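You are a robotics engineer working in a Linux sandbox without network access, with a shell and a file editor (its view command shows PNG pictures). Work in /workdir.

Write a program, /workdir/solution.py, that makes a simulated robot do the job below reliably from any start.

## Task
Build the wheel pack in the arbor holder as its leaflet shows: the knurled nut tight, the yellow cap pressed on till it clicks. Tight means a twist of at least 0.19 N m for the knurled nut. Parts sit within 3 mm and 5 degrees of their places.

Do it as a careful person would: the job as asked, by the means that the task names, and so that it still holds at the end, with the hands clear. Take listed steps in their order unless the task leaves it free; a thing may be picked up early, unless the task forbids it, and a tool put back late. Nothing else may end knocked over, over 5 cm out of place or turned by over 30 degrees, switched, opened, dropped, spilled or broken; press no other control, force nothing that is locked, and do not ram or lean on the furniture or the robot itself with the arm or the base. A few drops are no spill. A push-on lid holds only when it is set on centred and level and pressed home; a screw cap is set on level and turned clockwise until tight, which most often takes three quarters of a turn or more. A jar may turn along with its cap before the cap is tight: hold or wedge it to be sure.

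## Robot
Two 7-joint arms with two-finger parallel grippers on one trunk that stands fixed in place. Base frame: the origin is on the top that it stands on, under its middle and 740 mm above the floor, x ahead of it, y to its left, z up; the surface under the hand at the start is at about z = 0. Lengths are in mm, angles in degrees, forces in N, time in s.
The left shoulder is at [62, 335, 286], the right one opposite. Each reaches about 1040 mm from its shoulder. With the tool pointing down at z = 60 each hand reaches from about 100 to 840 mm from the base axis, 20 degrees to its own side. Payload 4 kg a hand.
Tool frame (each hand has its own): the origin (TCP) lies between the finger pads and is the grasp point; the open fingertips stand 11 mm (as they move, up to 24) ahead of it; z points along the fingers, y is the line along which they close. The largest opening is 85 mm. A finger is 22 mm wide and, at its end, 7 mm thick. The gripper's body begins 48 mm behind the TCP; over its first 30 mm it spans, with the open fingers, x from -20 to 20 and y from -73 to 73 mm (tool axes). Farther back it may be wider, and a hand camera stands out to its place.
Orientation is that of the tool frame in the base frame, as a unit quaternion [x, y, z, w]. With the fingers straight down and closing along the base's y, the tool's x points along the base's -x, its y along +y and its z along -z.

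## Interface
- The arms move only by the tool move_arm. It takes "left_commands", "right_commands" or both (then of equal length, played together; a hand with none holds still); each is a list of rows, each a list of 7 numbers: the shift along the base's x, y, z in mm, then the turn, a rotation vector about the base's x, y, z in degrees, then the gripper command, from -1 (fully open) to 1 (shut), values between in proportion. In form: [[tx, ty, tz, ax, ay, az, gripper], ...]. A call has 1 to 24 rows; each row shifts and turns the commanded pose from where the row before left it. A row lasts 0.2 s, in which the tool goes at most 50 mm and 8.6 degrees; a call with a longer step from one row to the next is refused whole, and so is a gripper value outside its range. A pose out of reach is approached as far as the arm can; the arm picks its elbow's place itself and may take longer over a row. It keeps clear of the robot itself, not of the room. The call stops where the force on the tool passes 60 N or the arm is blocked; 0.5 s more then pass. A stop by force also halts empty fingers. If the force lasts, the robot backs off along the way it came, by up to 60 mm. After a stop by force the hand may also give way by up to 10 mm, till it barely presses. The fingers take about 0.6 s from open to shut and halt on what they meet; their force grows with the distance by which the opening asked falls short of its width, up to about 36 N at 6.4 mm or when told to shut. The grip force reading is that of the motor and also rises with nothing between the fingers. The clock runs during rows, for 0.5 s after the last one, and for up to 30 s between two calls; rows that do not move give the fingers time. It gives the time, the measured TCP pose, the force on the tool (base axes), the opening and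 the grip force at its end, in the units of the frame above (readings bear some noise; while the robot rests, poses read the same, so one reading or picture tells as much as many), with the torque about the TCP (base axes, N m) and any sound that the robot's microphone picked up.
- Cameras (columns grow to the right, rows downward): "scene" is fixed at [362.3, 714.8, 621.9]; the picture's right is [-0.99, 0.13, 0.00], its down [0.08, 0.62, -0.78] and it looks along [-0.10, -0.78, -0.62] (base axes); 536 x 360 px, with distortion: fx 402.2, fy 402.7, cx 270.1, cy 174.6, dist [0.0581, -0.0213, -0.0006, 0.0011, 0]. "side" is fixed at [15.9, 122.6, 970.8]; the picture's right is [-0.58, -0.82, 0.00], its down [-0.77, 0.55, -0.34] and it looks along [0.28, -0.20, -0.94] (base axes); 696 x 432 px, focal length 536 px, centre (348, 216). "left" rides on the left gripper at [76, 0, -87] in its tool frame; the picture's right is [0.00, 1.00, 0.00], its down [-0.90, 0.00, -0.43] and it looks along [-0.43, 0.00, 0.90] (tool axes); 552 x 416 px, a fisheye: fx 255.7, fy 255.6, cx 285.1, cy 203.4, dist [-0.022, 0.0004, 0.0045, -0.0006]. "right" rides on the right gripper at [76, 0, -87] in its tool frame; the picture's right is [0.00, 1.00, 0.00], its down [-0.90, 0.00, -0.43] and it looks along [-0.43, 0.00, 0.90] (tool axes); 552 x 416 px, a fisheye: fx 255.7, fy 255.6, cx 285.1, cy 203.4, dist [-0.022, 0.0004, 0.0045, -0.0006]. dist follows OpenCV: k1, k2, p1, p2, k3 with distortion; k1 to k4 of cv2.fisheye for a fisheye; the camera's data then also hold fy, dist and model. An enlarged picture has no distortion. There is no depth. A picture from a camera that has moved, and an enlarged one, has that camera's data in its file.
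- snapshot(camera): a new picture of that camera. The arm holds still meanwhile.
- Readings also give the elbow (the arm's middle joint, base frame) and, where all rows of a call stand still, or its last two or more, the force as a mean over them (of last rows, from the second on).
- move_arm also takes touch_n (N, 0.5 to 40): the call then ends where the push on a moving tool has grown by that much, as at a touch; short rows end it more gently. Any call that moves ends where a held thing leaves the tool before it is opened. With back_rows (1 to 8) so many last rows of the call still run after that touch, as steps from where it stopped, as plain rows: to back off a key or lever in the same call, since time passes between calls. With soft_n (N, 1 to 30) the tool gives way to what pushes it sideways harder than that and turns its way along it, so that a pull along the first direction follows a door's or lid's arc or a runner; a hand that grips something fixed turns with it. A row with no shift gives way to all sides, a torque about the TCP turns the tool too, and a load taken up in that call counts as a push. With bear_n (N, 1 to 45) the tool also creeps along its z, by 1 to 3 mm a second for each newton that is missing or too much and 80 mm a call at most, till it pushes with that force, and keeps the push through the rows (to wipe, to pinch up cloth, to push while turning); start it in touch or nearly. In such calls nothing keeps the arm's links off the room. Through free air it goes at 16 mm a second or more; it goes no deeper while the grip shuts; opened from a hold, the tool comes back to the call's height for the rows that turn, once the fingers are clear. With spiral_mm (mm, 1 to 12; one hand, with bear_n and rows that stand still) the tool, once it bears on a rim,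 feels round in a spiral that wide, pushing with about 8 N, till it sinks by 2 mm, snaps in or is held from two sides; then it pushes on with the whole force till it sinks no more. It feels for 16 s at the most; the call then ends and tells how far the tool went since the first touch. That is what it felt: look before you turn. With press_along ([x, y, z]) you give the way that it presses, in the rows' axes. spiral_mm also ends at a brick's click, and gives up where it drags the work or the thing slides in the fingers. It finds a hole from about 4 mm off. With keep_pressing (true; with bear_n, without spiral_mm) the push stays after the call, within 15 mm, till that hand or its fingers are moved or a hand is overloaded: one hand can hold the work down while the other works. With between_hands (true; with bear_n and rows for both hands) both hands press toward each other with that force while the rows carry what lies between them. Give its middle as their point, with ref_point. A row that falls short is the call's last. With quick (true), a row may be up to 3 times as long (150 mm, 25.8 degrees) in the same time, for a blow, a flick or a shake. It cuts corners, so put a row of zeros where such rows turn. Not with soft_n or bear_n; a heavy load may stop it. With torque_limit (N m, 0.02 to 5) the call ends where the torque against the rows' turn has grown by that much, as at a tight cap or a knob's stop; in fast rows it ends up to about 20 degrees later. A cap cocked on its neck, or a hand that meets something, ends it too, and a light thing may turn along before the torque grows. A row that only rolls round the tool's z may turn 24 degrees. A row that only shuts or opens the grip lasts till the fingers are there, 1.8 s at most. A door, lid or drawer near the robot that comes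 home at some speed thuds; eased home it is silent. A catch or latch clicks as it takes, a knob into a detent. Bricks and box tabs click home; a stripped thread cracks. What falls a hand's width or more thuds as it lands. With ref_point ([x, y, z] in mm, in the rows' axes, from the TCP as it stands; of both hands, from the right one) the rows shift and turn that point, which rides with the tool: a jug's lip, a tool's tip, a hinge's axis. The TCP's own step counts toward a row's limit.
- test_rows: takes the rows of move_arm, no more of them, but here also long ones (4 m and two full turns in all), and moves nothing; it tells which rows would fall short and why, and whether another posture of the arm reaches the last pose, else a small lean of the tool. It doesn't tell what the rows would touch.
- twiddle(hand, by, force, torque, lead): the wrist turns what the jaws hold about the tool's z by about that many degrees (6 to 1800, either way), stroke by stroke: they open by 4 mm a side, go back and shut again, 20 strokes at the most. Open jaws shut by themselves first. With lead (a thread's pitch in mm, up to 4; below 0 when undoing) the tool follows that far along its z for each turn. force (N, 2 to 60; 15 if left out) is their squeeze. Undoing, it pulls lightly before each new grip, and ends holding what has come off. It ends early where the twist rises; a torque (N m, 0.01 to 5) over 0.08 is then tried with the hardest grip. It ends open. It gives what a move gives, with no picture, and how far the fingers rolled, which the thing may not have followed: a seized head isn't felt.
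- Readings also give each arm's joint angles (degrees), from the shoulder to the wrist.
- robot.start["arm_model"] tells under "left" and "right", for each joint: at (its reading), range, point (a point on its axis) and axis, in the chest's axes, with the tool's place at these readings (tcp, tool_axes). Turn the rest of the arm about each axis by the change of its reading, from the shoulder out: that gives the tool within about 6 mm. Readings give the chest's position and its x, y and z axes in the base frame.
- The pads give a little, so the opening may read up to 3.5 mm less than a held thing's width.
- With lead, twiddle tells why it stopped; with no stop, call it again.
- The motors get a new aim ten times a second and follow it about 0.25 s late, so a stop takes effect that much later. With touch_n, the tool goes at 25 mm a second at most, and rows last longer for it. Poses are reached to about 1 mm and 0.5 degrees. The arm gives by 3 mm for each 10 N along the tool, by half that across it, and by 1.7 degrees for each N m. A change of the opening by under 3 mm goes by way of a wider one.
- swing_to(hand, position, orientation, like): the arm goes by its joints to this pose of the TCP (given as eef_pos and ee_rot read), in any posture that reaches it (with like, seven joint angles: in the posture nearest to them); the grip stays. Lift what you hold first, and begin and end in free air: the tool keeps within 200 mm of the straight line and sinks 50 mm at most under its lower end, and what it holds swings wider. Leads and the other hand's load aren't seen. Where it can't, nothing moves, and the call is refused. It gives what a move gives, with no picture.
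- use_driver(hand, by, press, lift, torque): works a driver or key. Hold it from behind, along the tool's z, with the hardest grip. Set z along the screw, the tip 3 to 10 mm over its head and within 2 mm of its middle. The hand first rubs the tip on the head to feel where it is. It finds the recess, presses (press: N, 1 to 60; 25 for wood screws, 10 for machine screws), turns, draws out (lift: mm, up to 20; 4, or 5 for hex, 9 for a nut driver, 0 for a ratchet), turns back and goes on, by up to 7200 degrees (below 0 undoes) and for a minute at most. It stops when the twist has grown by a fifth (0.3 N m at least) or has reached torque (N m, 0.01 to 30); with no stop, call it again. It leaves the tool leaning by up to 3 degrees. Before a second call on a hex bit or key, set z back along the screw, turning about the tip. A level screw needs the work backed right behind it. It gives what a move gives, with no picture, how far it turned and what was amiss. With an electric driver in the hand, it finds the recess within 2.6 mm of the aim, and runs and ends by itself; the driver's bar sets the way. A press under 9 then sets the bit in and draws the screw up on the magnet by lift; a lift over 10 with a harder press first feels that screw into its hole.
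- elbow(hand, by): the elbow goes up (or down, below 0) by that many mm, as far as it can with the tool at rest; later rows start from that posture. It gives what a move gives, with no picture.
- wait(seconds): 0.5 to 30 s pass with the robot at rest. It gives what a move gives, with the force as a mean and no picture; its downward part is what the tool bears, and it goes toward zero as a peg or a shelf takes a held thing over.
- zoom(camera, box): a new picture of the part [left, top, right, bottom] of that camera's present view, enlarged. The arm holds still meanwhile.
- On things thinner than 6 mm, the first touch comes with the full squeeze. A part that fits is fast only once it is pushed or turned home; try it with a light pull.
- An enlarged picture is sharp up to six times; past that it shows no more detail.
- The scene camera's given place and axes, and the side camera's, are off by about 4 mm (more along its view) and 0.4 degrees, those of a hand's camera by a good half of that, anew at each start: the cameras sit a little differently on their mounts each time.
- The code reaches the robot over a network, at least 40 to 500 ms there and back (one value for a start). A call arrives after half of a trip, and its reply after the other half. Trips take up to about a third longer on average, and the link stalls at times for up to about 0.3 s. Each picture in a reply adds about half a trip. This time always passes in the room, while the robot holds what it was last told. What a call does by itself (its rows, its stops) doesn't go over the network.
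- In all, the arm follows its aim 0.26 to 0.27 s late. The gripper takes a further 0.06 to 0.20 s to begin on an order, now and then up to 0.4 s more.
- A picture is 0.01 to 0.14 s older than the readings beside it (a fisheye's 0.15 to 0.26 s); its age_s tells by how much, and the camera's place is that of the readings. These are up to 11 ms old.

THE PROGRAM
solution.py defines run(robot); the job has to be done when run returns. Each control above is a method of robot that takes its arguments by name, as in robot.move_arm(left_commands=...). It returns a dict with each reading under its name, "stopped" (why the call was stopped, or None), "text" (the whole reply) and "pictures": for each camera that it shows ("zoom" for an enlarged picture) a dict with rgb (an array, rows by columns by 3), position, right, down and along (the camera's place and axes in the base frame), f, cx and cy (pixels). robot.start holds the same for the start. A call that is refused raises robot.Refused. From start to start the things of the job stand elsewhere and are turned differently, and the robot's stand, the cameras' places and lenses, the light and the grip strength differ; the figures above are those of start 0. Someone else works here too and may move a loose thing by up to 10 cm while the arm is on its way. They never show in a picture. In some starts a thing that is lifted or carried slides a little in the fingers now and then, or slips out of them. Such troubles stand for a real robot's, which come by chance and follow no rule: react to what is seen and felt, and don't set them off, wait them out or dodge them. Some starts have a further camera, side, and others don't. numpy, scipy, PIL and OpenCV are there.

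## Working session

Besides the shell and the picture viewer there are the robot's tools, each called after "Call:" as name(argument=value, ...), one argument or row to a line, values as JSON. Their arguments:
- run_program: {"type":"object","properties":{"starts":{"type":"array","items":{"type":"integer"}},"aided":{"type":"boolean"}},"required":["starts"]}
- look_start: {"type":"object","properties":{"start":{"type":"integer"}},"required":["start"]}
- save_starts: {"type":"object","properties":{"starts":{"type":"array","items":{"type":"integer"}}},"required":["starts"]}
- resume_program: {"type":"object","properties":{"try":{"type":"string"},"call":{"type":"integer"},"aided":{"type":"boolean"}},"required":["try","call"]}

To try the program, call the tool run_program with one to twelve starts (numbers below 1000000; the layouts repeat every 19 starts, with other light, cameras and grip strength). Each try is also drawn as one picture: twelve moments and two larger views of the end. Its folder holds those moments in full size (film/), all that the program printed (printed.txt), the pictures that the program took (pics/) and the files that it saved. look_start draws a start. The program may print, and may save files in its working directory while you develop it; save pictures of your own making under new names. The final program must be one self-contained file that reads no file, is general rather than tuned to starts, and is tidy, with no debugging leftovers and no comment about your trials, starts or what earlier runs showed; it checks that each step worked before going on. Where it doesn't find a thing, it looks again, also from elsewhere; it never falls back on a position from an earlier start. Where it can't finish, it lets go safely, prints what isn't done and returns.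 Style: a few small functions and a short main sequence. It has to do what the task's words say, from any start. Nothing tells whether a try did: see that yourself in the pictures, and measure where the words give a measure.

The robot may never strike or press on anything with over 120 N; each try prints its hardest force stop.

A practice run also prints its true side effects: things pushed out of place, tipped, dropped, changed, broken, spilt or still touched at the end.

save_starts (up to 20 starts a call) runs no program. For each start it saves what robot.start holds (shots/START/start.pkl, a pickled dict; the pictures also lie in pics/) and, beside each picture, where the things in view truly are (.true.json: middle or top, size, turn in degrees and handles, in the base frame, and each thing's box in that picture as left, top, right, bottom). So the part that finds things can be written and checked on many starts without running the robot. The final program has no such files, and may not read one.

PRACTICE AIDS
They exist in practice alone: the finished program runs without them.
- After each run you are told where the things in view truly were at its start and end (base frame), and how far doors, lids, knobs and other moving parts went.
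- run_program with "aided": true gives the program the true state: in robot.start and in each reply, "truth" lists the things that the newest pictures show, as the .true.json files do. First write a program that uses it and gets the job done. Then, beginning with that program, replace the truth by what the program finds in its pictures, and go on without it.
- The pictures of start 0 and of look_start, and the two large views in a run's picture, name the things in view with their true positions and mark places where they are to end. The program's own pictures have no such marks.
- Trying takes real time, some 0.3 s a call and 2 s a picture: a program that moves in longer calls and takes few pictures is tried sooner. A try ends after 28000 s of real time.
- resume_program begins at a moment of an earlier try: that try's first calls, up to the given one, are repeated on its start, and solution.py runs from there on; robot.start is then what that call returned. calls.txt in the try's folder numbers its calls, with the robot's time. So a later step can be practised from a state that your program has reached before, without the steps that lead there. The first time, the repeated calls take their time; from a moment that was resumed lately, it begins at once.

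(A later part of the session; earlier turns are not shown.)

```bash
cd /workdir; cat build.sh; cat dev/chaos.py; cat dev/dev.py
```

```text
#!/bin/bash
# sol.py: library for offline tests; solution.py: with dev logging, or clean with "final"
cd /workdir; cat src/*.py > sol.py
if [ "$1" = final ]; then cp sol.py solution.py; else cat sol.py dev/dev.py > solution.py; fi
# practice-only stress: drop each part once (chaos), or overturn the cup and lay the narrow wheel flat
_S = int(os.getcwd().split('start')[-1]); _rng = np.random.default_rng(_S); _G.cap = 6000; _G.most = 36
if _S in CUPS:
    _mr, _done = make_room, []
    def _dumping(room, arm, hold):
        own = hold.pose[1]; upright = np.degrees(np.arctan2(own[0, 2], -own[2, 2]))
        turns = [tool(a, upright - 128 * np.sign(upright)) @ own for a in range(0, 360, 30)]
        return placing(room, arm, hold, [(s + Z * (CUP.depth(a[:, 2]) + 8), a) for s in room.free_spots for a in turns])
    def make_room(job):
        if not _done:
            _done.append(1); cup, nw = job.parts[6], job.parts[4]
            with suppress(Failed):
                arm = pick(job, cup, lambda job, p: plan_grip(job.room(p), job.arms, p, round_grasps(p, (56, 70, -60, -75)), lambda a, h: _dumping(job.room(p), a, h)[0])).arm
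                low = _dumping(job.room(), arm, arm.hold)[1]; go(job, arm, raised(low, arm.hold)); arm.move(low, touch_n=TOUCH); cup.lose(arm.pose[0]); arm.grip(OPEN); let_go(arm); L('TWIST cup dumped')
                relocate(job, cup)
                set_down(job, pick(job, nw, grip_to_move).arm); L('TWIST narrow wheel laid flat')
        _mr(job)
else:
    _call, _dropped = Arm.call, set()
    def _chaos(s, control, **kw):
        h = s.hold
        if h and h.part.name not in _dropped and s.read('grip_width') > 5 and control in ('move_arm', 'swing_to', 'wait') and compose(s.pose, h.pose)[0][2] > 45 and _rng.random() < 0.22:
            _dropped.add(h.part.name); L('TWIST drop', h.part.name, compose(s.pose, h.pose)[0])
            _call(s, 'move_arm', **{f'{s.side}_commands': [[0] * 6 + [float(np.clip(1 - 2 * (h.width + 14) / OPEN, -1, 1))]] * 5})
            if np.linalg.norm((compose(s.pose, h.pose)[0] - s.holder[0])[:2]) > 30 or compose(s.pose, h.pose)[0][2] > 215 and h.part.shape is not ARBOR: _call(s, 'move_arm', **{f'{s.side}_commands': [[0] * 6 + [1]] * 3})
        return _call(s, control, **kw)
    Arm.call = _chaos


# ================================================================ DEV ONLY
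import pickle, time, os, sys, json, resource
np.set_printoptions(suppress=True, precision=1, linewidth=220)
_log = open('log.txt', 'w')
class _G: cap = 4200; most = 13; fails = 0; n = 0; t = 0; truth = {}; k = 0; job = None; cost = {}; t0 = time.time()
def L(*a): print(f'[{_G.n} {_G.t:.0f}s]', *a, file=_log, flush=True)
TN = {'arbor': 'wheel arbor', 'wide wheel': 'wide grinding wheel', 'narrow wheel': 'narrow grinding wheel', 'cup wheel': 'cup grinding wheel', 'yellow cap': 'thread cap'}
class _Robot:
    def __init__(s, r): s.r = r; s.start = r.start; s.Refused = r.Refused
    def __getattr__(s, name):
        def call(**kw):
            _G.n += 1; t0 = time.time()
            if t0 - _G.t0 > _G.cap: raise SystemExit('dev time cap')
            try: r = getattr(s.r, name)(**kw)
            except s.r.Refused as e: L('    REFUSED', name, e); raise
            _G.t = r.get('t', _G.t); c = _G.cost.setdefault(name, [0, 0]); c[0] += 1; c[1] += round(time.time() - t0, 1)
            for t in r.get('truth', []): _G.truth[t['name']] = t
            if name == 'wait' and 'heard' in r['text']: L('    wait', [x for x in r['text'].split('\n') if 'heard' in x])
            h = kw.get('hand') or ('left' if 'left_commands' in kw else 'right' if 'right_commands' in kw else None)
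            if h:
                ex = [x for x in r['text'].split('\n') if not x.startswith(('left', 'right', 'chest', 't:', 'truth', 'stops so', 'stopped in'))]
                rows = kw.get(h + '_commands'); d = f"{len(rows)}x{np.sum(rows, 0)[:6]}" if rows else ''
                L('   ', h[0], name[:5], d, {k: v for k, v in kw.items() if k not in ('hand', 'position', 'orientation', 'like', h + '_commands', 'touch_n')} or '', r[h + '_eef_pos'], 'F', r[h + '_force'], 'M', r[h + '_ft_torque'], 'w', r[h + '_grip_width'],
                  np.round(r[h + '_joint angles']).astype(int) if name == 'swing_to' else '', ('STOP ' + r['stopped'][:90]) if r['stopped'] else '', [x[:400] for x in ex] or '')
            return r
        return call
def _draw(v, shape, pose, sz=360):
    im = (255 * (np.clip(v.rgb, 0, 255) / 255.) ** 0.75).astype(np.uint8)
    if pose is not None:
        p, _, g, w = match(v, shape, pose, 0.6)
        for q, k in zip(v.project(p), w): cv2.circle(im, (int(q[0] * 4), int(q[1] * 4)), 6, (0, 255, 0) if k > 0.3 else (255, 0, 255), -1, shift=2)
    return cv2.resize(im, (sz, sz), interpolation=cv2.INTER_AREA)
_views = []
_view0 = Arm.view
def _view(s, *a):
    v = _view0(s, *a); _views.append(v); del _views[:-2]; return v
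Arm.view = _view
def _save(tag, views, shape, pose):
    for v in views:
        _G.k += 1; im = _draw(v, shape, pose); cv2.putText(im, f'{_G.n} {tag}', (4, 14), 0, 0.45, (255, 255, 0)); cv2.imwrite(f'fit_{_G.k:03d}.jpg', im[..., ::-1])
_last = {}
def _wrap(name, before=None, after=None):
    f = globals()[name]
    def g(*a, **kw):
        t = time.time()
        if before: before(*a, **kw)
        try: r = f(*a, **kw)
        except Failed as e:
            L(name, 'FAILED', e, *([f"{_last['near'][1]:.2f} {_last['rated'][1]:.2f}"] if name == 'inspect' and 'near' in _last else []))
            if name in ('inspect', 'grip', 'measure_hold'): _save(name + ' failed', _views[-2:] if name == 'inspect' else _views[-1:], None, None)
            _G.fails += name in ('fit', 'move_aside', 'tighten', 'press')
            if _G.fails > _G.most: raise SystemExit('dev failure cap')
            raise
        if after: after(r, time.time() - t, *a, **kw)
        return r
    globals()[name] = g
def _err(part, pose):
    T = _G.truth.get(TN.get(part.name, part.name))
    if pose is None: return 'None'
    c = pose[0] + pose[1][:, 2] * (56 if part.shape is ARBOR else 0)
    return f"{c} tilt {angle(pose[1][:, 2], Z):.1f} yaw {np.degrees(np.arctan2(pose[1][1, 0], pose[1][0, 0])) % 90:.1f}" + (f" TRUE {T['centre']} {T['tilt']} {T['yaw'] % 90}" if T else '')
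def _dump(job, *a):
    _G.job = job
    def armstate(x):
        d = {k: v for k, v in vars(x).items() if k not in ('lens', 'robot')}
        d['reading'] = {k: v for k, v in x.reading.items() if k != 'pictures'}
        d['hold'] = x.hold and (x.hold.part.name, x.hold.pose, x.hold.width); return d
    st = dict(holder=job.holder, ground=job.ground.astype(np.float16), surveys=job.surveys, last=[p.last for p in job.parts], heights=job.heights.astype(np.float16), parts=[(p.pose, p.fitted, p.loose, [t.pose for t in p.tried]) for p in job.parts], arms=[armstate(x) for x in job.arms])
    pickle.dump(st, open(f'state_{_G.n}.pkl', 'wb'))
def restore(job, path, keep_reading=False):
    st = pickle.load(open(path, 'rb')); job.holder = st['holder']; job.heights = st['heights'].astype(np.float32); job.ground = st.get('ground', st['heights']).astype(np.float32); job.surveys = st.get('surveys', 1)
    for p, l in zip(job.parts, st.get('last', [])): p.last = l
    for p, (pose, fitted, loose, tried) in zip(job.parts, st['parts']): p.pose, p.fitted, p.loose, p.tried = pose, fitted, loose, [Plan(t, None, 0, 0) for t in tried]
    by = {a.side: a for a in job.arms}; job.arms = [by[d['side']] for d in st['arms']]
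    for a, d in zip(job.arms, st['arms']):
        for k, v in d.items():
            if k != 'reading' or keep_reading: setattr(a, k, v)
        if a.hold: a.hold = Hold(next(p for p in job.parts if p.name == a.hold[0]), *a.hold[1:])
def _keep(name):
    return lambda r, t, *a, **k: _last.__setitem__(name, r)
def _mem(): return f'real {time.time() - _G.t0:.0f}s mem {resource.getrusage(0).ru_maxrss >> 10}'
_wrap('between_pads', after=_keep('pads')); _wrap('refine', after=_keep('refine')); _wrap('best_fit', after=_keep('best')); _wrap('fit_near', after=_keep('near')); _wrap('rated', after=_keep('rated'))
_wrap('find_holder', after=lambda r, t, v: L('holder', r[0][0], f'{r[1]:.2f}'))
_wrap('measure_holder', after=lambda r, t, job, arm: L('calib', arm.side, arm.holder[0], turn_vector(arm.holder[1]), arm.mount))
_wrap('find', after=lambda r, t, v, part, o, g: L('find', part.name, f'{r[1]:.2f}', _err(part, r[0]), f'{t:.0f}s'))
def _map(r, t, vs, ground, parts):
    m = np.dstack([mosaic(vs, [v.rgb[..., k] for v in vs], CELLS + 12 * Z) for k in range(3)]); H = np.maximum(r, part_heights(parts))
    cm = cv2.applyColorMap(np.uint8(np.clip(np.sqrt(H / 150), 0, 1) * 255), cv2.COLORMAP_TURBO)[..., ::-1]
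    cv2.imwrite(f'map_{_G.n}.jpg', np.vstack([np.uint8(np.clip(x, 0, 255))[40:380][::-1, ::-1] for x in (1.3 * m, .5 * m + .6 * cm * (H > 0)[..., None])])[..., ::-1])
_wrap('bench_heights', after=_map)
for _n in ('fit', 'tighten', 'press'):
    _wrap(_n, before=lambda job, part, n=_n: (_dump(job), L('=====', n, part.name, _mem())))
_wrap('inspect', after=lambda r, t, job, arm, part: (L('inspect', part.name, f"{_last['near'][1]:.2f} {_last['rated'][1]:.2f}", _err(part, part.pose)), _save('inspect', _views[-2:], part.shape, part.pose), _dump(job)))
def _plan(r, t, *a):
    if r is None: return L('plan None', f'{t:.1f}s')
    h = r.hold.pose; L('plan', r.hold.part.name, r.arm.side, f'cost {r.cost:.1f} lean {np.degrees(np.arctan2(h[1][0, 2], -h[1][2, 2])):.0f} tcp', inverse(h)[0], 'open', r.opening, 'z', np.round(r.pose[1][:, 2] * 100), 'x', np.round(r.pose[1][:, 0] * 100), f'{t:.1f}s')
_wrap('plan_grip', after=_plan)
def _hold(r, t, arm):
    h = arm.hold; L('hold', h.pose[0], 'axis', np.round(h.pose[1][:, 2] * 100, 1), f"score {_last['pads'][1]:.2f} change {r:.1f}", _err(h.part, compose(arm.pose, h.pose))); _save('hold', _views[-1:], h.part.shape, compose(arm.pose, h.pose))
_wrap('measure_hold', after=_hold)
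_wrap('grip', after=lambda r, t, job, arm, part, plan: (L('gripped', f"hover score {_last['refine'][1]:.2f} shift", _last['refine'][0][0] - part.pose[0]), _save('hover', _views[-1:], part.shape, _last['refine'][0])))
_wrap('pick', after=lambda r, t, job, *a: _dump(job))
_wrap('bring_over', after=lambda r, t, job, arm, h: (L('over; low', r[0]), _dump(job)))
_wrap('slide_down', after=lambda r, t, arm, level, f: L(f'slid, short {arm.pose[0][2] - level:.1f}'))
_wrap('set_down', before=lambda job, arm: L('set_down', arm.hold.part.name))
_wrap('relocate', before=lambda job, part: L('relocate', part.name, part.last))
_wrap('look_on_pack', after=lambda r, t, job, part: L('on pack', r, _err(part, part.pose), f'{t:.0f}s'))
_wrap('route', after=lambda r, t, *a: (len(r) > 3 or t > 1) and L('route', len(r), f'{t:.1f}s'))
_wrap('check_seat', after=lambda r, t, job, part, h: (L('seat', r is not None, f"{_last['best'][1]:.2f} {_last['rated'][1]:.2f}", _last['best'][0][0] - on_holder(job.arms[0], part, h)[0], _err(part, _last['best'][0])), _save('seat', _views[-2:], part.shape, _last['best'][0])))
for _n in ('insert', 'move_aside', 'survey', 'locate_holder'): _wrap(_n)
_run0, _Job0 = run, Job
class Job(_Job0):
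    def __init__(s, robot):
        if os.path.exists('/workdir/resume.txt') and robot.start['t'] > 0:
            path = open('/workdir/resume.txt').read().strip(); st = robot.start
            robot.start = dict(st, pictures=pickle.load(open(os.path.dirname(path) + '/lens.pkl', 'rb')))
            _Job0.__init__(s, robot); restore(s, path); _G.n = int(path.split('_')[-1][:-4])
        else: _Job0.__init__(s, robot)
        pickle.dump({a.side: a.lens for a in s.arms}, open('lens.pkl', 'wb')); _G.job = s
def run(robot):
    robot = _Robot(robot)
    try:
        if os.path.exists('/workdir/dev/exp.py') and robot.start['t'] > 0: exec(open('/workdir/dev/exp.py').read(), globals()); experiment(Job(robot))
        else: _run0(robot)
    except (Failed, SystemExit) as e: print('ENDED', repr(e))
    finally: L(_G.cost, time.process_time()); print(f'calls {_G.n} sim {_G.t:.0f}s real {time.time() - _G.t0:.0f}s mem {resource.getrusage(0).ru_maxrss >> 10}')
if os.path.exists('/workdir/dev/patch.py'): exec(open('/workdir/dev/patch.py').read())
```

```bash
cd /workdir && cat src/10_head.py src/20_shapes.py src/60_plan.py
```

```text
"""Builds the wheel pack: arbor into its holder, spacers and wheels onto it, nut tight, cap pressed on.

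Lengths are in mm and angles in degrees. A pose is a pair (point, 3 x 3 matrix of axes) in the base frame.
"""
from contextlib import suppress
from copy import copy
from dataclasses import dataclass, field, replace
from functools import cached_property, lru_cache
from itertools import product

import cv2
import numpy as np
from scipy import ndimage
from scipy.optimize import least_squares
from scipy.sparse.csgraph import dijkstra
from scipy.spatial.transform import Rotation

X, Y, Z = np.eye(3)


class Failed(Exception):
    """A step did not work."""


# ---------------------------------------------------------------- geometry

def unit(v):
    return np.asarray(v, float) / np.linalg.norm(v, axis=-1, keepdims=True)


def turn(axis, degrees):
    return cv2.Rodrigues(np.radians(degrees) * np.asarray(axis, float))[0]


def turn_vector(matrix):
    return Rotation.from_matrix(matrix).as_rotvec(degrees=True)


def angle(a, b):
    return np.degrees(np.arccos(np.clip(unit(a) @ unit(b), -1, 1)))


def heading(degrees):
    return np.array([np.cos(np.radians(degrees)), np.sin(np.radians(degrees)), 0])


def frame(z, x=(1, 0.01, 0.02)):
    """Axes with the given z, and x as near to the given one as can be."""
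    z = unit(z)
    x = unit(x - z * (z @ x) + 1e-9 * np.array([1, 2, 0]))
    return np.array([x, [z[1] * x[2] - z[2] * x[1], z[2] * x[0] - z[0] * x[2], z[0] * x[1] - z[1] * x[0]], z]).T


def placed(pose, points):
    return pose[0] + points @ pose[1].T


def compose(outer, inner):
    return placed(outer, inner[0]), outer[1] @ inner[1]


def inverse(pose):
    return -pose[0] @ pose[1], pose[1].T


def shifted(pose, by):
    return pose[0] + by, pose[1]


def flipped(pose):
    return pose[0], pose[1] * [1, -1, -1]


def lattice(*axes):
    return np.stack(np.meshgrid(*axes, indexing="ij"), -1).astype(float)


# ---------------------------------------------------------------- the parts' shapes

def line_samples(segments, step=2.0):
    """Points along straight edges, with the edges' directions."""
    points, tangents = [], []
    for a, b in np.asarray(segments, float):
        n = max(1, int(np.linalg.norm(b - a) / step))
        points.append(a + np.outer((np.arange(n) + 0.5) / n, b - a))
        tangents.append(np.tile(unit(b - a), (n, 1)))
    return np.vstack(points), np.vstack(tangents)


def circle_samples(radius, z, step=2.0):
    n = int(2 * np.pi * radius / step)
    out = np.array([heading(a) for a in (np.arange(n) + 0.5) * 360 / n])
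    return radius * out + z * Z, np.cross(Z, out)


def joined(samples):
    return tuple(np.vstack(column) for column in zip(*samples))


def outline(corners, z):
    corners = [(x, y, z) for x, y in corners]
    return list(zip(corners, corners[1:] + corners[:1]))


def rectangle(x, y, z):
    return outline([(x, y), (-x, y), (-x, -y), (x, -y)], z)


def unhidden(points, eye, inside):
    """Which of the points the eye sees past the solid that inside() describes."""
    steps = np.arange(1.5, 60, 2.5)[:, None, None]
    return ~inside(points + steps * unit(eye - points)).any(0)


class Turned:
    """A solid of revolution about z, given by the corners (radius, z) of its section.

    Marks are lines on its surface. Smooth corners show only where they form the outline, plain ones never.
    """

    def __init__(self, section, marks=(), smooth=(), plain=()):
        self.section = np.array(section, float)
        self.radius, self.low, self.high = self.section[:, 0].max(), self.section[:, 1].min(), self.section[:, 1].max()
        self.symmetric = {(r, -z) for r, z in section} == set(section)  # whether it looks the same either way up
        self.circles = joined([circle_samples(*c) for c in section + list(marks) if c[0] > 0 and c not in plain and c not in smooth])
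        self.smooth = [self.section[[k - 1, k, k + 1]] for k, c in enumerate(section) if c in smooth]
        self.sides = [(a, b) for a, b in zip(section, section[1:] + section[:1])
                      if abs(a[1] - b[1]) > 2 and a[0] > 0 and a not in plain and b not in plain]
        self.solid = np.zeros((int(4 * (self.high - self.low)) + 9, int(4 * self.radius) + 9), np.uint8)
        cv2.fillPoly(self.solid, [np.int32(np.round(4 * (self.section - [0, self.low - 1])))], 1)
        self.solid = cv2.erode(self.solid, np.ones((3, 3)))

    def inside(self, p):
        row = np.clip(4 * (p[..., 2] - self.low + 1) + 0.5, 0, self.solid.shape[0] - 1)
        column = np.minimum(4 * np.hypot(p[..., 0], p[..., 1]) + 0.5, self.solid.shape[1] - 1)
        return self.solid[row.astype(int), column.astype(int)] > 0

    @lru_cache(maxsize=700)
    def seen_from(self, polar, distance):
        """The creases and outlines that show to an eye in the xz plane."""
        eye = distance * turn(Y, polar)[:, 2]
        samples = [self.circles]
        for corners in self.smooth:
            points, tangents = circle_samples(*corners[1])
            facing = [((eye - points) * (dz * np.cross(tangents, Z) - dr * Z)).sum(1) for dr, dz in np.diff(corners, axis=0)]
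            samples.append((points[facing[0] * facing[1] < 0], tangents[facing[0] * facing[1] < 0]))
        for (r0, z0), (r1, z1) in self.sides:
            cosine = (r0 + (eye[2] - z0) * (r1 - r0) / (z1 - z0)) / max(eye[0], 1e-6)
            if abs(cosine) < 1:
                for sign in (1, -1):
                    out = heading(sign * np.degrees(np.arccos(cosine)))
                    samples.append(line_samples([(r0 * out + z0 * Z, r1 * out + z1 * Z)], 1.5))
        points, tangents = joined(samples)
        shown = unhidden(points, eye, self.inside)
        return points[shown], tangents[shown]

    def edges(self, pose, eye):
        centre, axis = pose[0], pose[1][:, 2]
        axes, distance = frame(axis, eye - centre), np.linalg.norm(eye - centre)
        points, tangents = self.seen_from(2 * round(angle(axis, eye - centre) / 2), 1.1 ** round(np.log(distance) / 0.0953))
        return centre + points @ axes.T, tangents @ axes.T

    def depth(self, axis):
        """How far the lowest point lies under the origin."""
        return (self.section[:, 0] * np.hypot(axis[0], axis[1]) - self.section[:, 1] * axis[2]).max()

    @cached_property
    def skin(self):
        """Points all over the surface."""
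        ends = np.c_[self.section[:, 0], 0 * self.section[:, 0], self.section[:, 1]]
        section = np.vstack([ends, line_samples(list(zip(ends, np.roll(ends, -1, 0))))[0]])
        return np.vstack([circle_samples(r, z, 1.5)[0] for r, _, z in section if r > 1])


class Wire:
    """A solid given by its edges and by a test for the points that it hides."""

    def __init__(self, samples, inside):
        (self.points, self.tangents), self.inside = joined(samples), inside

    def edges(self, pose, eye):
        centre, axes = pose
        shown = unhidden(self.points, (eye - centre) @ axes, self.inside)
        return centre + self.points[shown] @ axes.T, self.tangents[shown] @ axes.T


def ring(radius, height, bore=10.25, hub=None):
    h = height / 2
    upper = [(bore, h - 1), (bore + 1, h), (radius - 0.6, h), (radius, h - 0.6)]
    return Turned(upper + [(r, -z) for r, z in upper[::-1]], marks=[(hub, h), (hub, -h)] if hub else [])


def in_foot(p):
    x, y = np.abs(p[..., 0]), np.abs(p[..., 1])
    return ((np.maximum(x, y) < 14.6) & (x + y < 25.6) & (np.abs(p[..., 2] + 21) < 14.6)) | ARBOR.inside(p)


def in_holder(p):
    out = np.abs(p[..., :2]).max(-1)
    return (out > 16.9) & (out < BLOCK - 0.4) & (p[..., 2] < SOCKET_TOP - 0.4)


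# The arbor's origin is the middle of its flange, the holder's lies on the bench, the others' is their middle.
FLANGE, BALANCE, SHOULDER, TIP = 6.0, 23.0, 115.0, 148.0
PLATE, BLOCK, SOCKET_TOP, BOARD, PEDESTAL = (45, 55), 27.0, 52.0, 12.0, 24.0
SHOULDER_TOP, ARBOR_TOP = SOCKET_TOP + FLANGE + SHOULDER, SOCKET_TOP + FLANGE + TIP
ARBOR = Turned([(0, -36), (14.5, -36), (14.5, -6), (23.5, -6), (24, -5.5), (24, 5.5), (23.5, 6), (9.9, 6), (9.9, 113.8),
                (8.5, 115.2), (5.8, 115.2), (5.8, 146), (4.8, 148), (0, 148)], smooth=[(23.5, -6), (23.5, 6)], plain=[(14.5, -36), (14.5, -6)])
OCTAGON = [(15, 11), (11, 15), (-11, 15), (-15, 11), (-15, -11), (-11, -15), (11, -15), (15, -11)]
SCREWS = [np.array([x, y, 0]) for x in (-33, 33) for y in (-43, 43)]
HOLDER = Wire([line_samples(rectangle(r, r, SOCKET_TOP - z)) for r, z in ((BLOCK, 0), (16.85, 0), (15.35, 1.5))]
              + [(at + p, t) for at in SCREWS for p, t in (circle_samples(5.85, 14.5, 1.5), circle_samples(3.05, 14.9, 1.5))],
              in_holder)
CUP = Turned([(10.25, -13), (10.25, -8), (22.5, -8), (33.3, 6.7), (33.5, 14), (37.5, 14), (37.5, 6.6), (25, -14), (11.25, -14)])
CAP = Turned([(0, 9), (7.2, 9), (9.3, 6.4), (9.5, -8.2), (9, -9), (7.6, -9), (6.2, -8), (6.2, 4), (0, 4)],
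             marks=[(9.4, 1.7)], smooth=[(9.3, 6.4), (9.5, -8.2), (7.6, -9)])


@dataclass(eq=False)
class Part:
    name: str
    shape: Turned
    colour: str
    bands: list  # radius, lower and upper end of each cylinder on which the fingers may press, the best first
    seat: float  # the height of its origin in the finished pack
    mouth: float = SHOULDER_TOP  # the height at which its lower end meets what guides it
    loose: float = 0  # how far over its seat it rests till it is screwed or pressed home
    reversible: bool = True  # whether it may go on either way up
    pose: tuple = None  # None while it is in a hand, or lost
    last: np.ndarray = None  # where it was lost
    fitted: bool = False
    tried: list = field(default_factory=list)  # the plans by which it has been picked
    missed: list = field(default_factory=list)  # the places at which it was not, on a closer look

    def lose(self, place=None):
        self.pose, self.last = None, place

    def covers(self, point):
        points = np.vstack([self.shape.skin[::9], 0.4 * self.shape.skin[::9]])
        return np.linalg.norm((placed(self.pose, points) - point)[:, :2], axis=1).min() < 4.5


def kit():
    """The parts in the leaflet's order."""
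    def plain(name, colour, radius, height, floor, hub=None):
        return Part(name, ring(radius, height, hub=hub), colour, [(radius, -height / 2, height / 2)], floor + height / 2)

    return [Part("arbor", ARBOR, "black", [(9.9, FLANGE, SHOULDER), (24, -FLANGE, FLANGE)], 58, SOCKET_TOP, reversible=False),
            plain("blue spacer", "blue", 16, 15, 64),
            plain("wide wheel", "orange", 30, 12, 79, hub=22.5),
            plain("black spacer", "black", 16, 24, 91),
            plain("narrow wheel", "green", 25, 8, 115, hub=17.5),
            plain("red spacer", "red", 16, 18, 123),
            Part("cup wheel", CUP, "grey", [(37.5, 6, 14)], 155, reversible=False),
            plain("brass bush", "brass", 16, 28, 147),
            Part("knurled nut", ring(17, 16, bore=6.1), "grey", [(17, -8, 8)], 184, ARBOR_TOP, loose=10, reversible=False),
            Part("yellow cap", CAP, "yellow", [(9.5, -8.5, 6)], 204, ARBOR_TOP, loose=1, reversible=False)]


# ---------------------------------------------------------------- planning

WALL, BACK, SHELF = -525, 375, (250, 370)  # the work place, from the holder: right wall, back wall, shelf's edge and height
GAPS = ((10, 3, 0), (6, 2.5, 1), (4, 2, 3), (2, 1.5, 7))  # room beside the hand, room under it, and what so little costs
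HOVER, OVER_KIT, OVER_ARBOR = 40.0, 150.0, 240.0


def grown(heights, gap):
    return cv2.dilate(heights, cv2.getStructuringElement(cv2.MORPH_ELLIPSE, (2 * (gap // CELL) + 1,) * 2))


class Room:
    """What the arms have to keep clear of: the heights of the things on the bench, the walls and the shelf."""

    def __init__(self, heights, holder):
        self.heights, self.holder = heights, holder
        self.near = [grown(heights, gap) + under for gap, under, _ in GAPS]
        self.far = grown(heights, 20)

    @cached_property
    def free_spots(self):
        """A few places near the holder at which the bench is clear the farthest around."""
        off = CELLS - self.holder[0]
        free = np.minimum(CELL * ndimage.distance_transform_edt(self.heights == 0), 110) - np.linalg.norm(off, axis=-1) / 20
        free[(CELLS[..., 0] < 190) | (off[..., 0] > 110) | (np.abs(off[..., 1]) > 380) | (np.linalg.norm(off, axis=-1) < 110)] = -np.inf
        best = (free == ndimage.maximum_filter(free, 31)) & (free > 0)
        return CELLS[best][np.argsort(-free[best])[:5]]

    def crowding(self, points):
        """The cost of the little room that there is around these points."""
        cells = cell_of(points)
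        return next((cost for heights, (_, _, cost) in zip(self.near, GAPS) if (heights[cells] < points[:, 2]).all()), np.inf)

    def arm_space(self, arm, joints):
        """How far the arm and its hand stay from the two walls, the shelf, the parked arm and the things on the bench."""
        elbow, wrist, pose = arm.chain(joints)
        links = np.vstack([np.linspace(elbow, wrist, 6), np.linspace(wrist, pose[0], 6)[:3]])
        points = np.vstack([links, placed(pose, hand_skin(OPEN)[::13])])
        girth = 52 * (np.arange(len(points)) < len(links))
        x, y, z = (points - self.holder[0]).T
        parked = np.linalg.norm((points - arm.shoulder * [0.5, -1, 0])[:, :2], axis=1) - 95 + 999 * (z < 200)
        over = z - self.far[cell_of(points)] + 999 * (girth == 0)
        return (np.array([y - WALL, BACK - x, np.maximum(SHELF[0] - x, SHELF[1] - z), parked, over]) - girth).min(1)

    def headroom(self, pose, load):
        points = placed(pose, load)
        return (points[:, 2] - self.far[cell_of(points)]).min()


def joint_margin(joints):
    return np.minimum(joints - JOINT_RANGES[:, 0], JOINT_RANGES[:, 1] - joints).min()


def strain(room, arm, poses):
    """The cost of the arm's postures on a straight way through these poses."""
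    joints = [arm.solve(pose) for pose in poses]
    if any(q is None for q in joints) or np.abs(np.diff(joints, axis=0)).max(initial=0) > 45:
        return np.inf
    margin = min(min(joint_margin(q), abs(q[5]) - 5) for q in joints)
    space = min(room.arm_space(arm, q).min() for q in (joints[0], joints[-1])) if margin > 5 else 0
    if space < 12:
        return np.inf
    return 0.1 * max(25 - margin, 0) + 0.05 * max(40 - space, 0) + 0.01 * abs(joints[0][4]) + 0.02 * max(55 - joints[0][3], 0)


def raised(pose, hold=None):
    """The pose, lifted till the hand and what it holds pass over all that stands on the bench."""
    level = OVER_KIT if hold and hold.part.shape is ARBOR else OVER_ARBOR
    lowest = placed(pose, hold.load(7) if hold else hand_skin(40)[::7])[:, 2].min()
    return shifted(pose, Z * max(level - lowest, 0))


def column(low, hold=None):
    """Poses on the way straight up from this one."""
    return [shifted(low, k * (raised(low, hold)[0] - low[0])) for k in (0, 1 / 3, 2 / 3, 1)]


def stopovers(arm, goal):
    """Postures by which a way may lead: near both its ends, and over the middle of the bench."""
    shifts = [(0, 0, 50), (0, 0, 100), (-90, 0, 0), (-90, 0, 70), (-180, 0, 30), (-40, 120, 30), (-40, -120, 30)]
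    near = [arm.solve(shifted(pose, by)) for pose in (arm.pose, goal) for by in shifts]
    hubs = [arm.solve((np.array([x, 0, z]) + y * arm.outward, tool(0))) for x, y, z in product((300, 200), (100, 250), (330, 420))]
    hubs = [np.r_[hub[:6], end[6]] for hub in hubs for end in (arm.joints, arm.solve(goal))]
    return [joints for joints in near + hubs if joints is not None and joint_margin(joints) > 0]


def steps(start, end, size):
    return np.linspace(start, end, 2 + int(np.abs((end - start) / size).max()))[1:]


def route(room, arm, goal, refused):
    """The shortest free way to the pose, as a list of postures. It takes none of the legs that the robot has refused."""
    load = arm.load()[::3]

    def clearance(joints):
        return np.r_[room.arm_space(arm, joints), room.headroom(arm.chain(joints)[2], load)]

    @lru_cache(maxsize=None)
    def free(a, b):
        return (all(np.abs(postures[[a, b]] - leg).max() > 8 for leg in refused)
                and all((clearance(joints) > needed).all() for joints in steps(postures[a], postures[b], 4)))

    ends = [arm.joints, arm.solve(goal)]
    needed = np.minimum(np.min([clearance(joints) for joints in ends], 0) - 8, 20)
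    postures = np.array(ends + [joints for joints in stopovers(arm, goal) if (clearance(joints) > needed).all()])
    lengths = np.linalg.norm((postures[:, None] - postures) * [1, 1, 1, 1, 0.5, 0.5, 0.3], axis=-1) + 25
    while True:
        toward, way = dijkstra(lengths.T, indices=1, return_predecessors=True)[1], [0]
        if toward[0] < 0:
            raise Failed(f"the {arm.side} arm finds no free way")
        while way[-1] != 1:
            way.append(toward[way[-1]])
        blocked = next((leg for leg in zip(way, way[1:]) if not free(*leg)), None)
        if blocked is None:
            return postures[way]
        lengths[blocked] = np.inf


def travel(room, arm, goal):
    """Swings the arm through free air to the pose."""
    if arm.solve(goal) is None:
        raise Failed(f"the {arm.side} arm does not reach that far")
    refused = []
    while len(refused) < 6:
        way = route(room, arm, goal, refused)
        legs = [(joints, end) for start, end in zip(way, way[1:]) for joints in steps(start, end, np.array([65] * 6 + [170]))]
        for k, (joints, end) in enumerate(legs, 1):
            if not arm.swing(joints, goal if k == len(legs) else arm.chain(joints)[2]):
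                refused.append([arm.joints, end])
                break
        else:
            return
    raise Failed(f"the {arm.side} arm finds no way that it can go")
```

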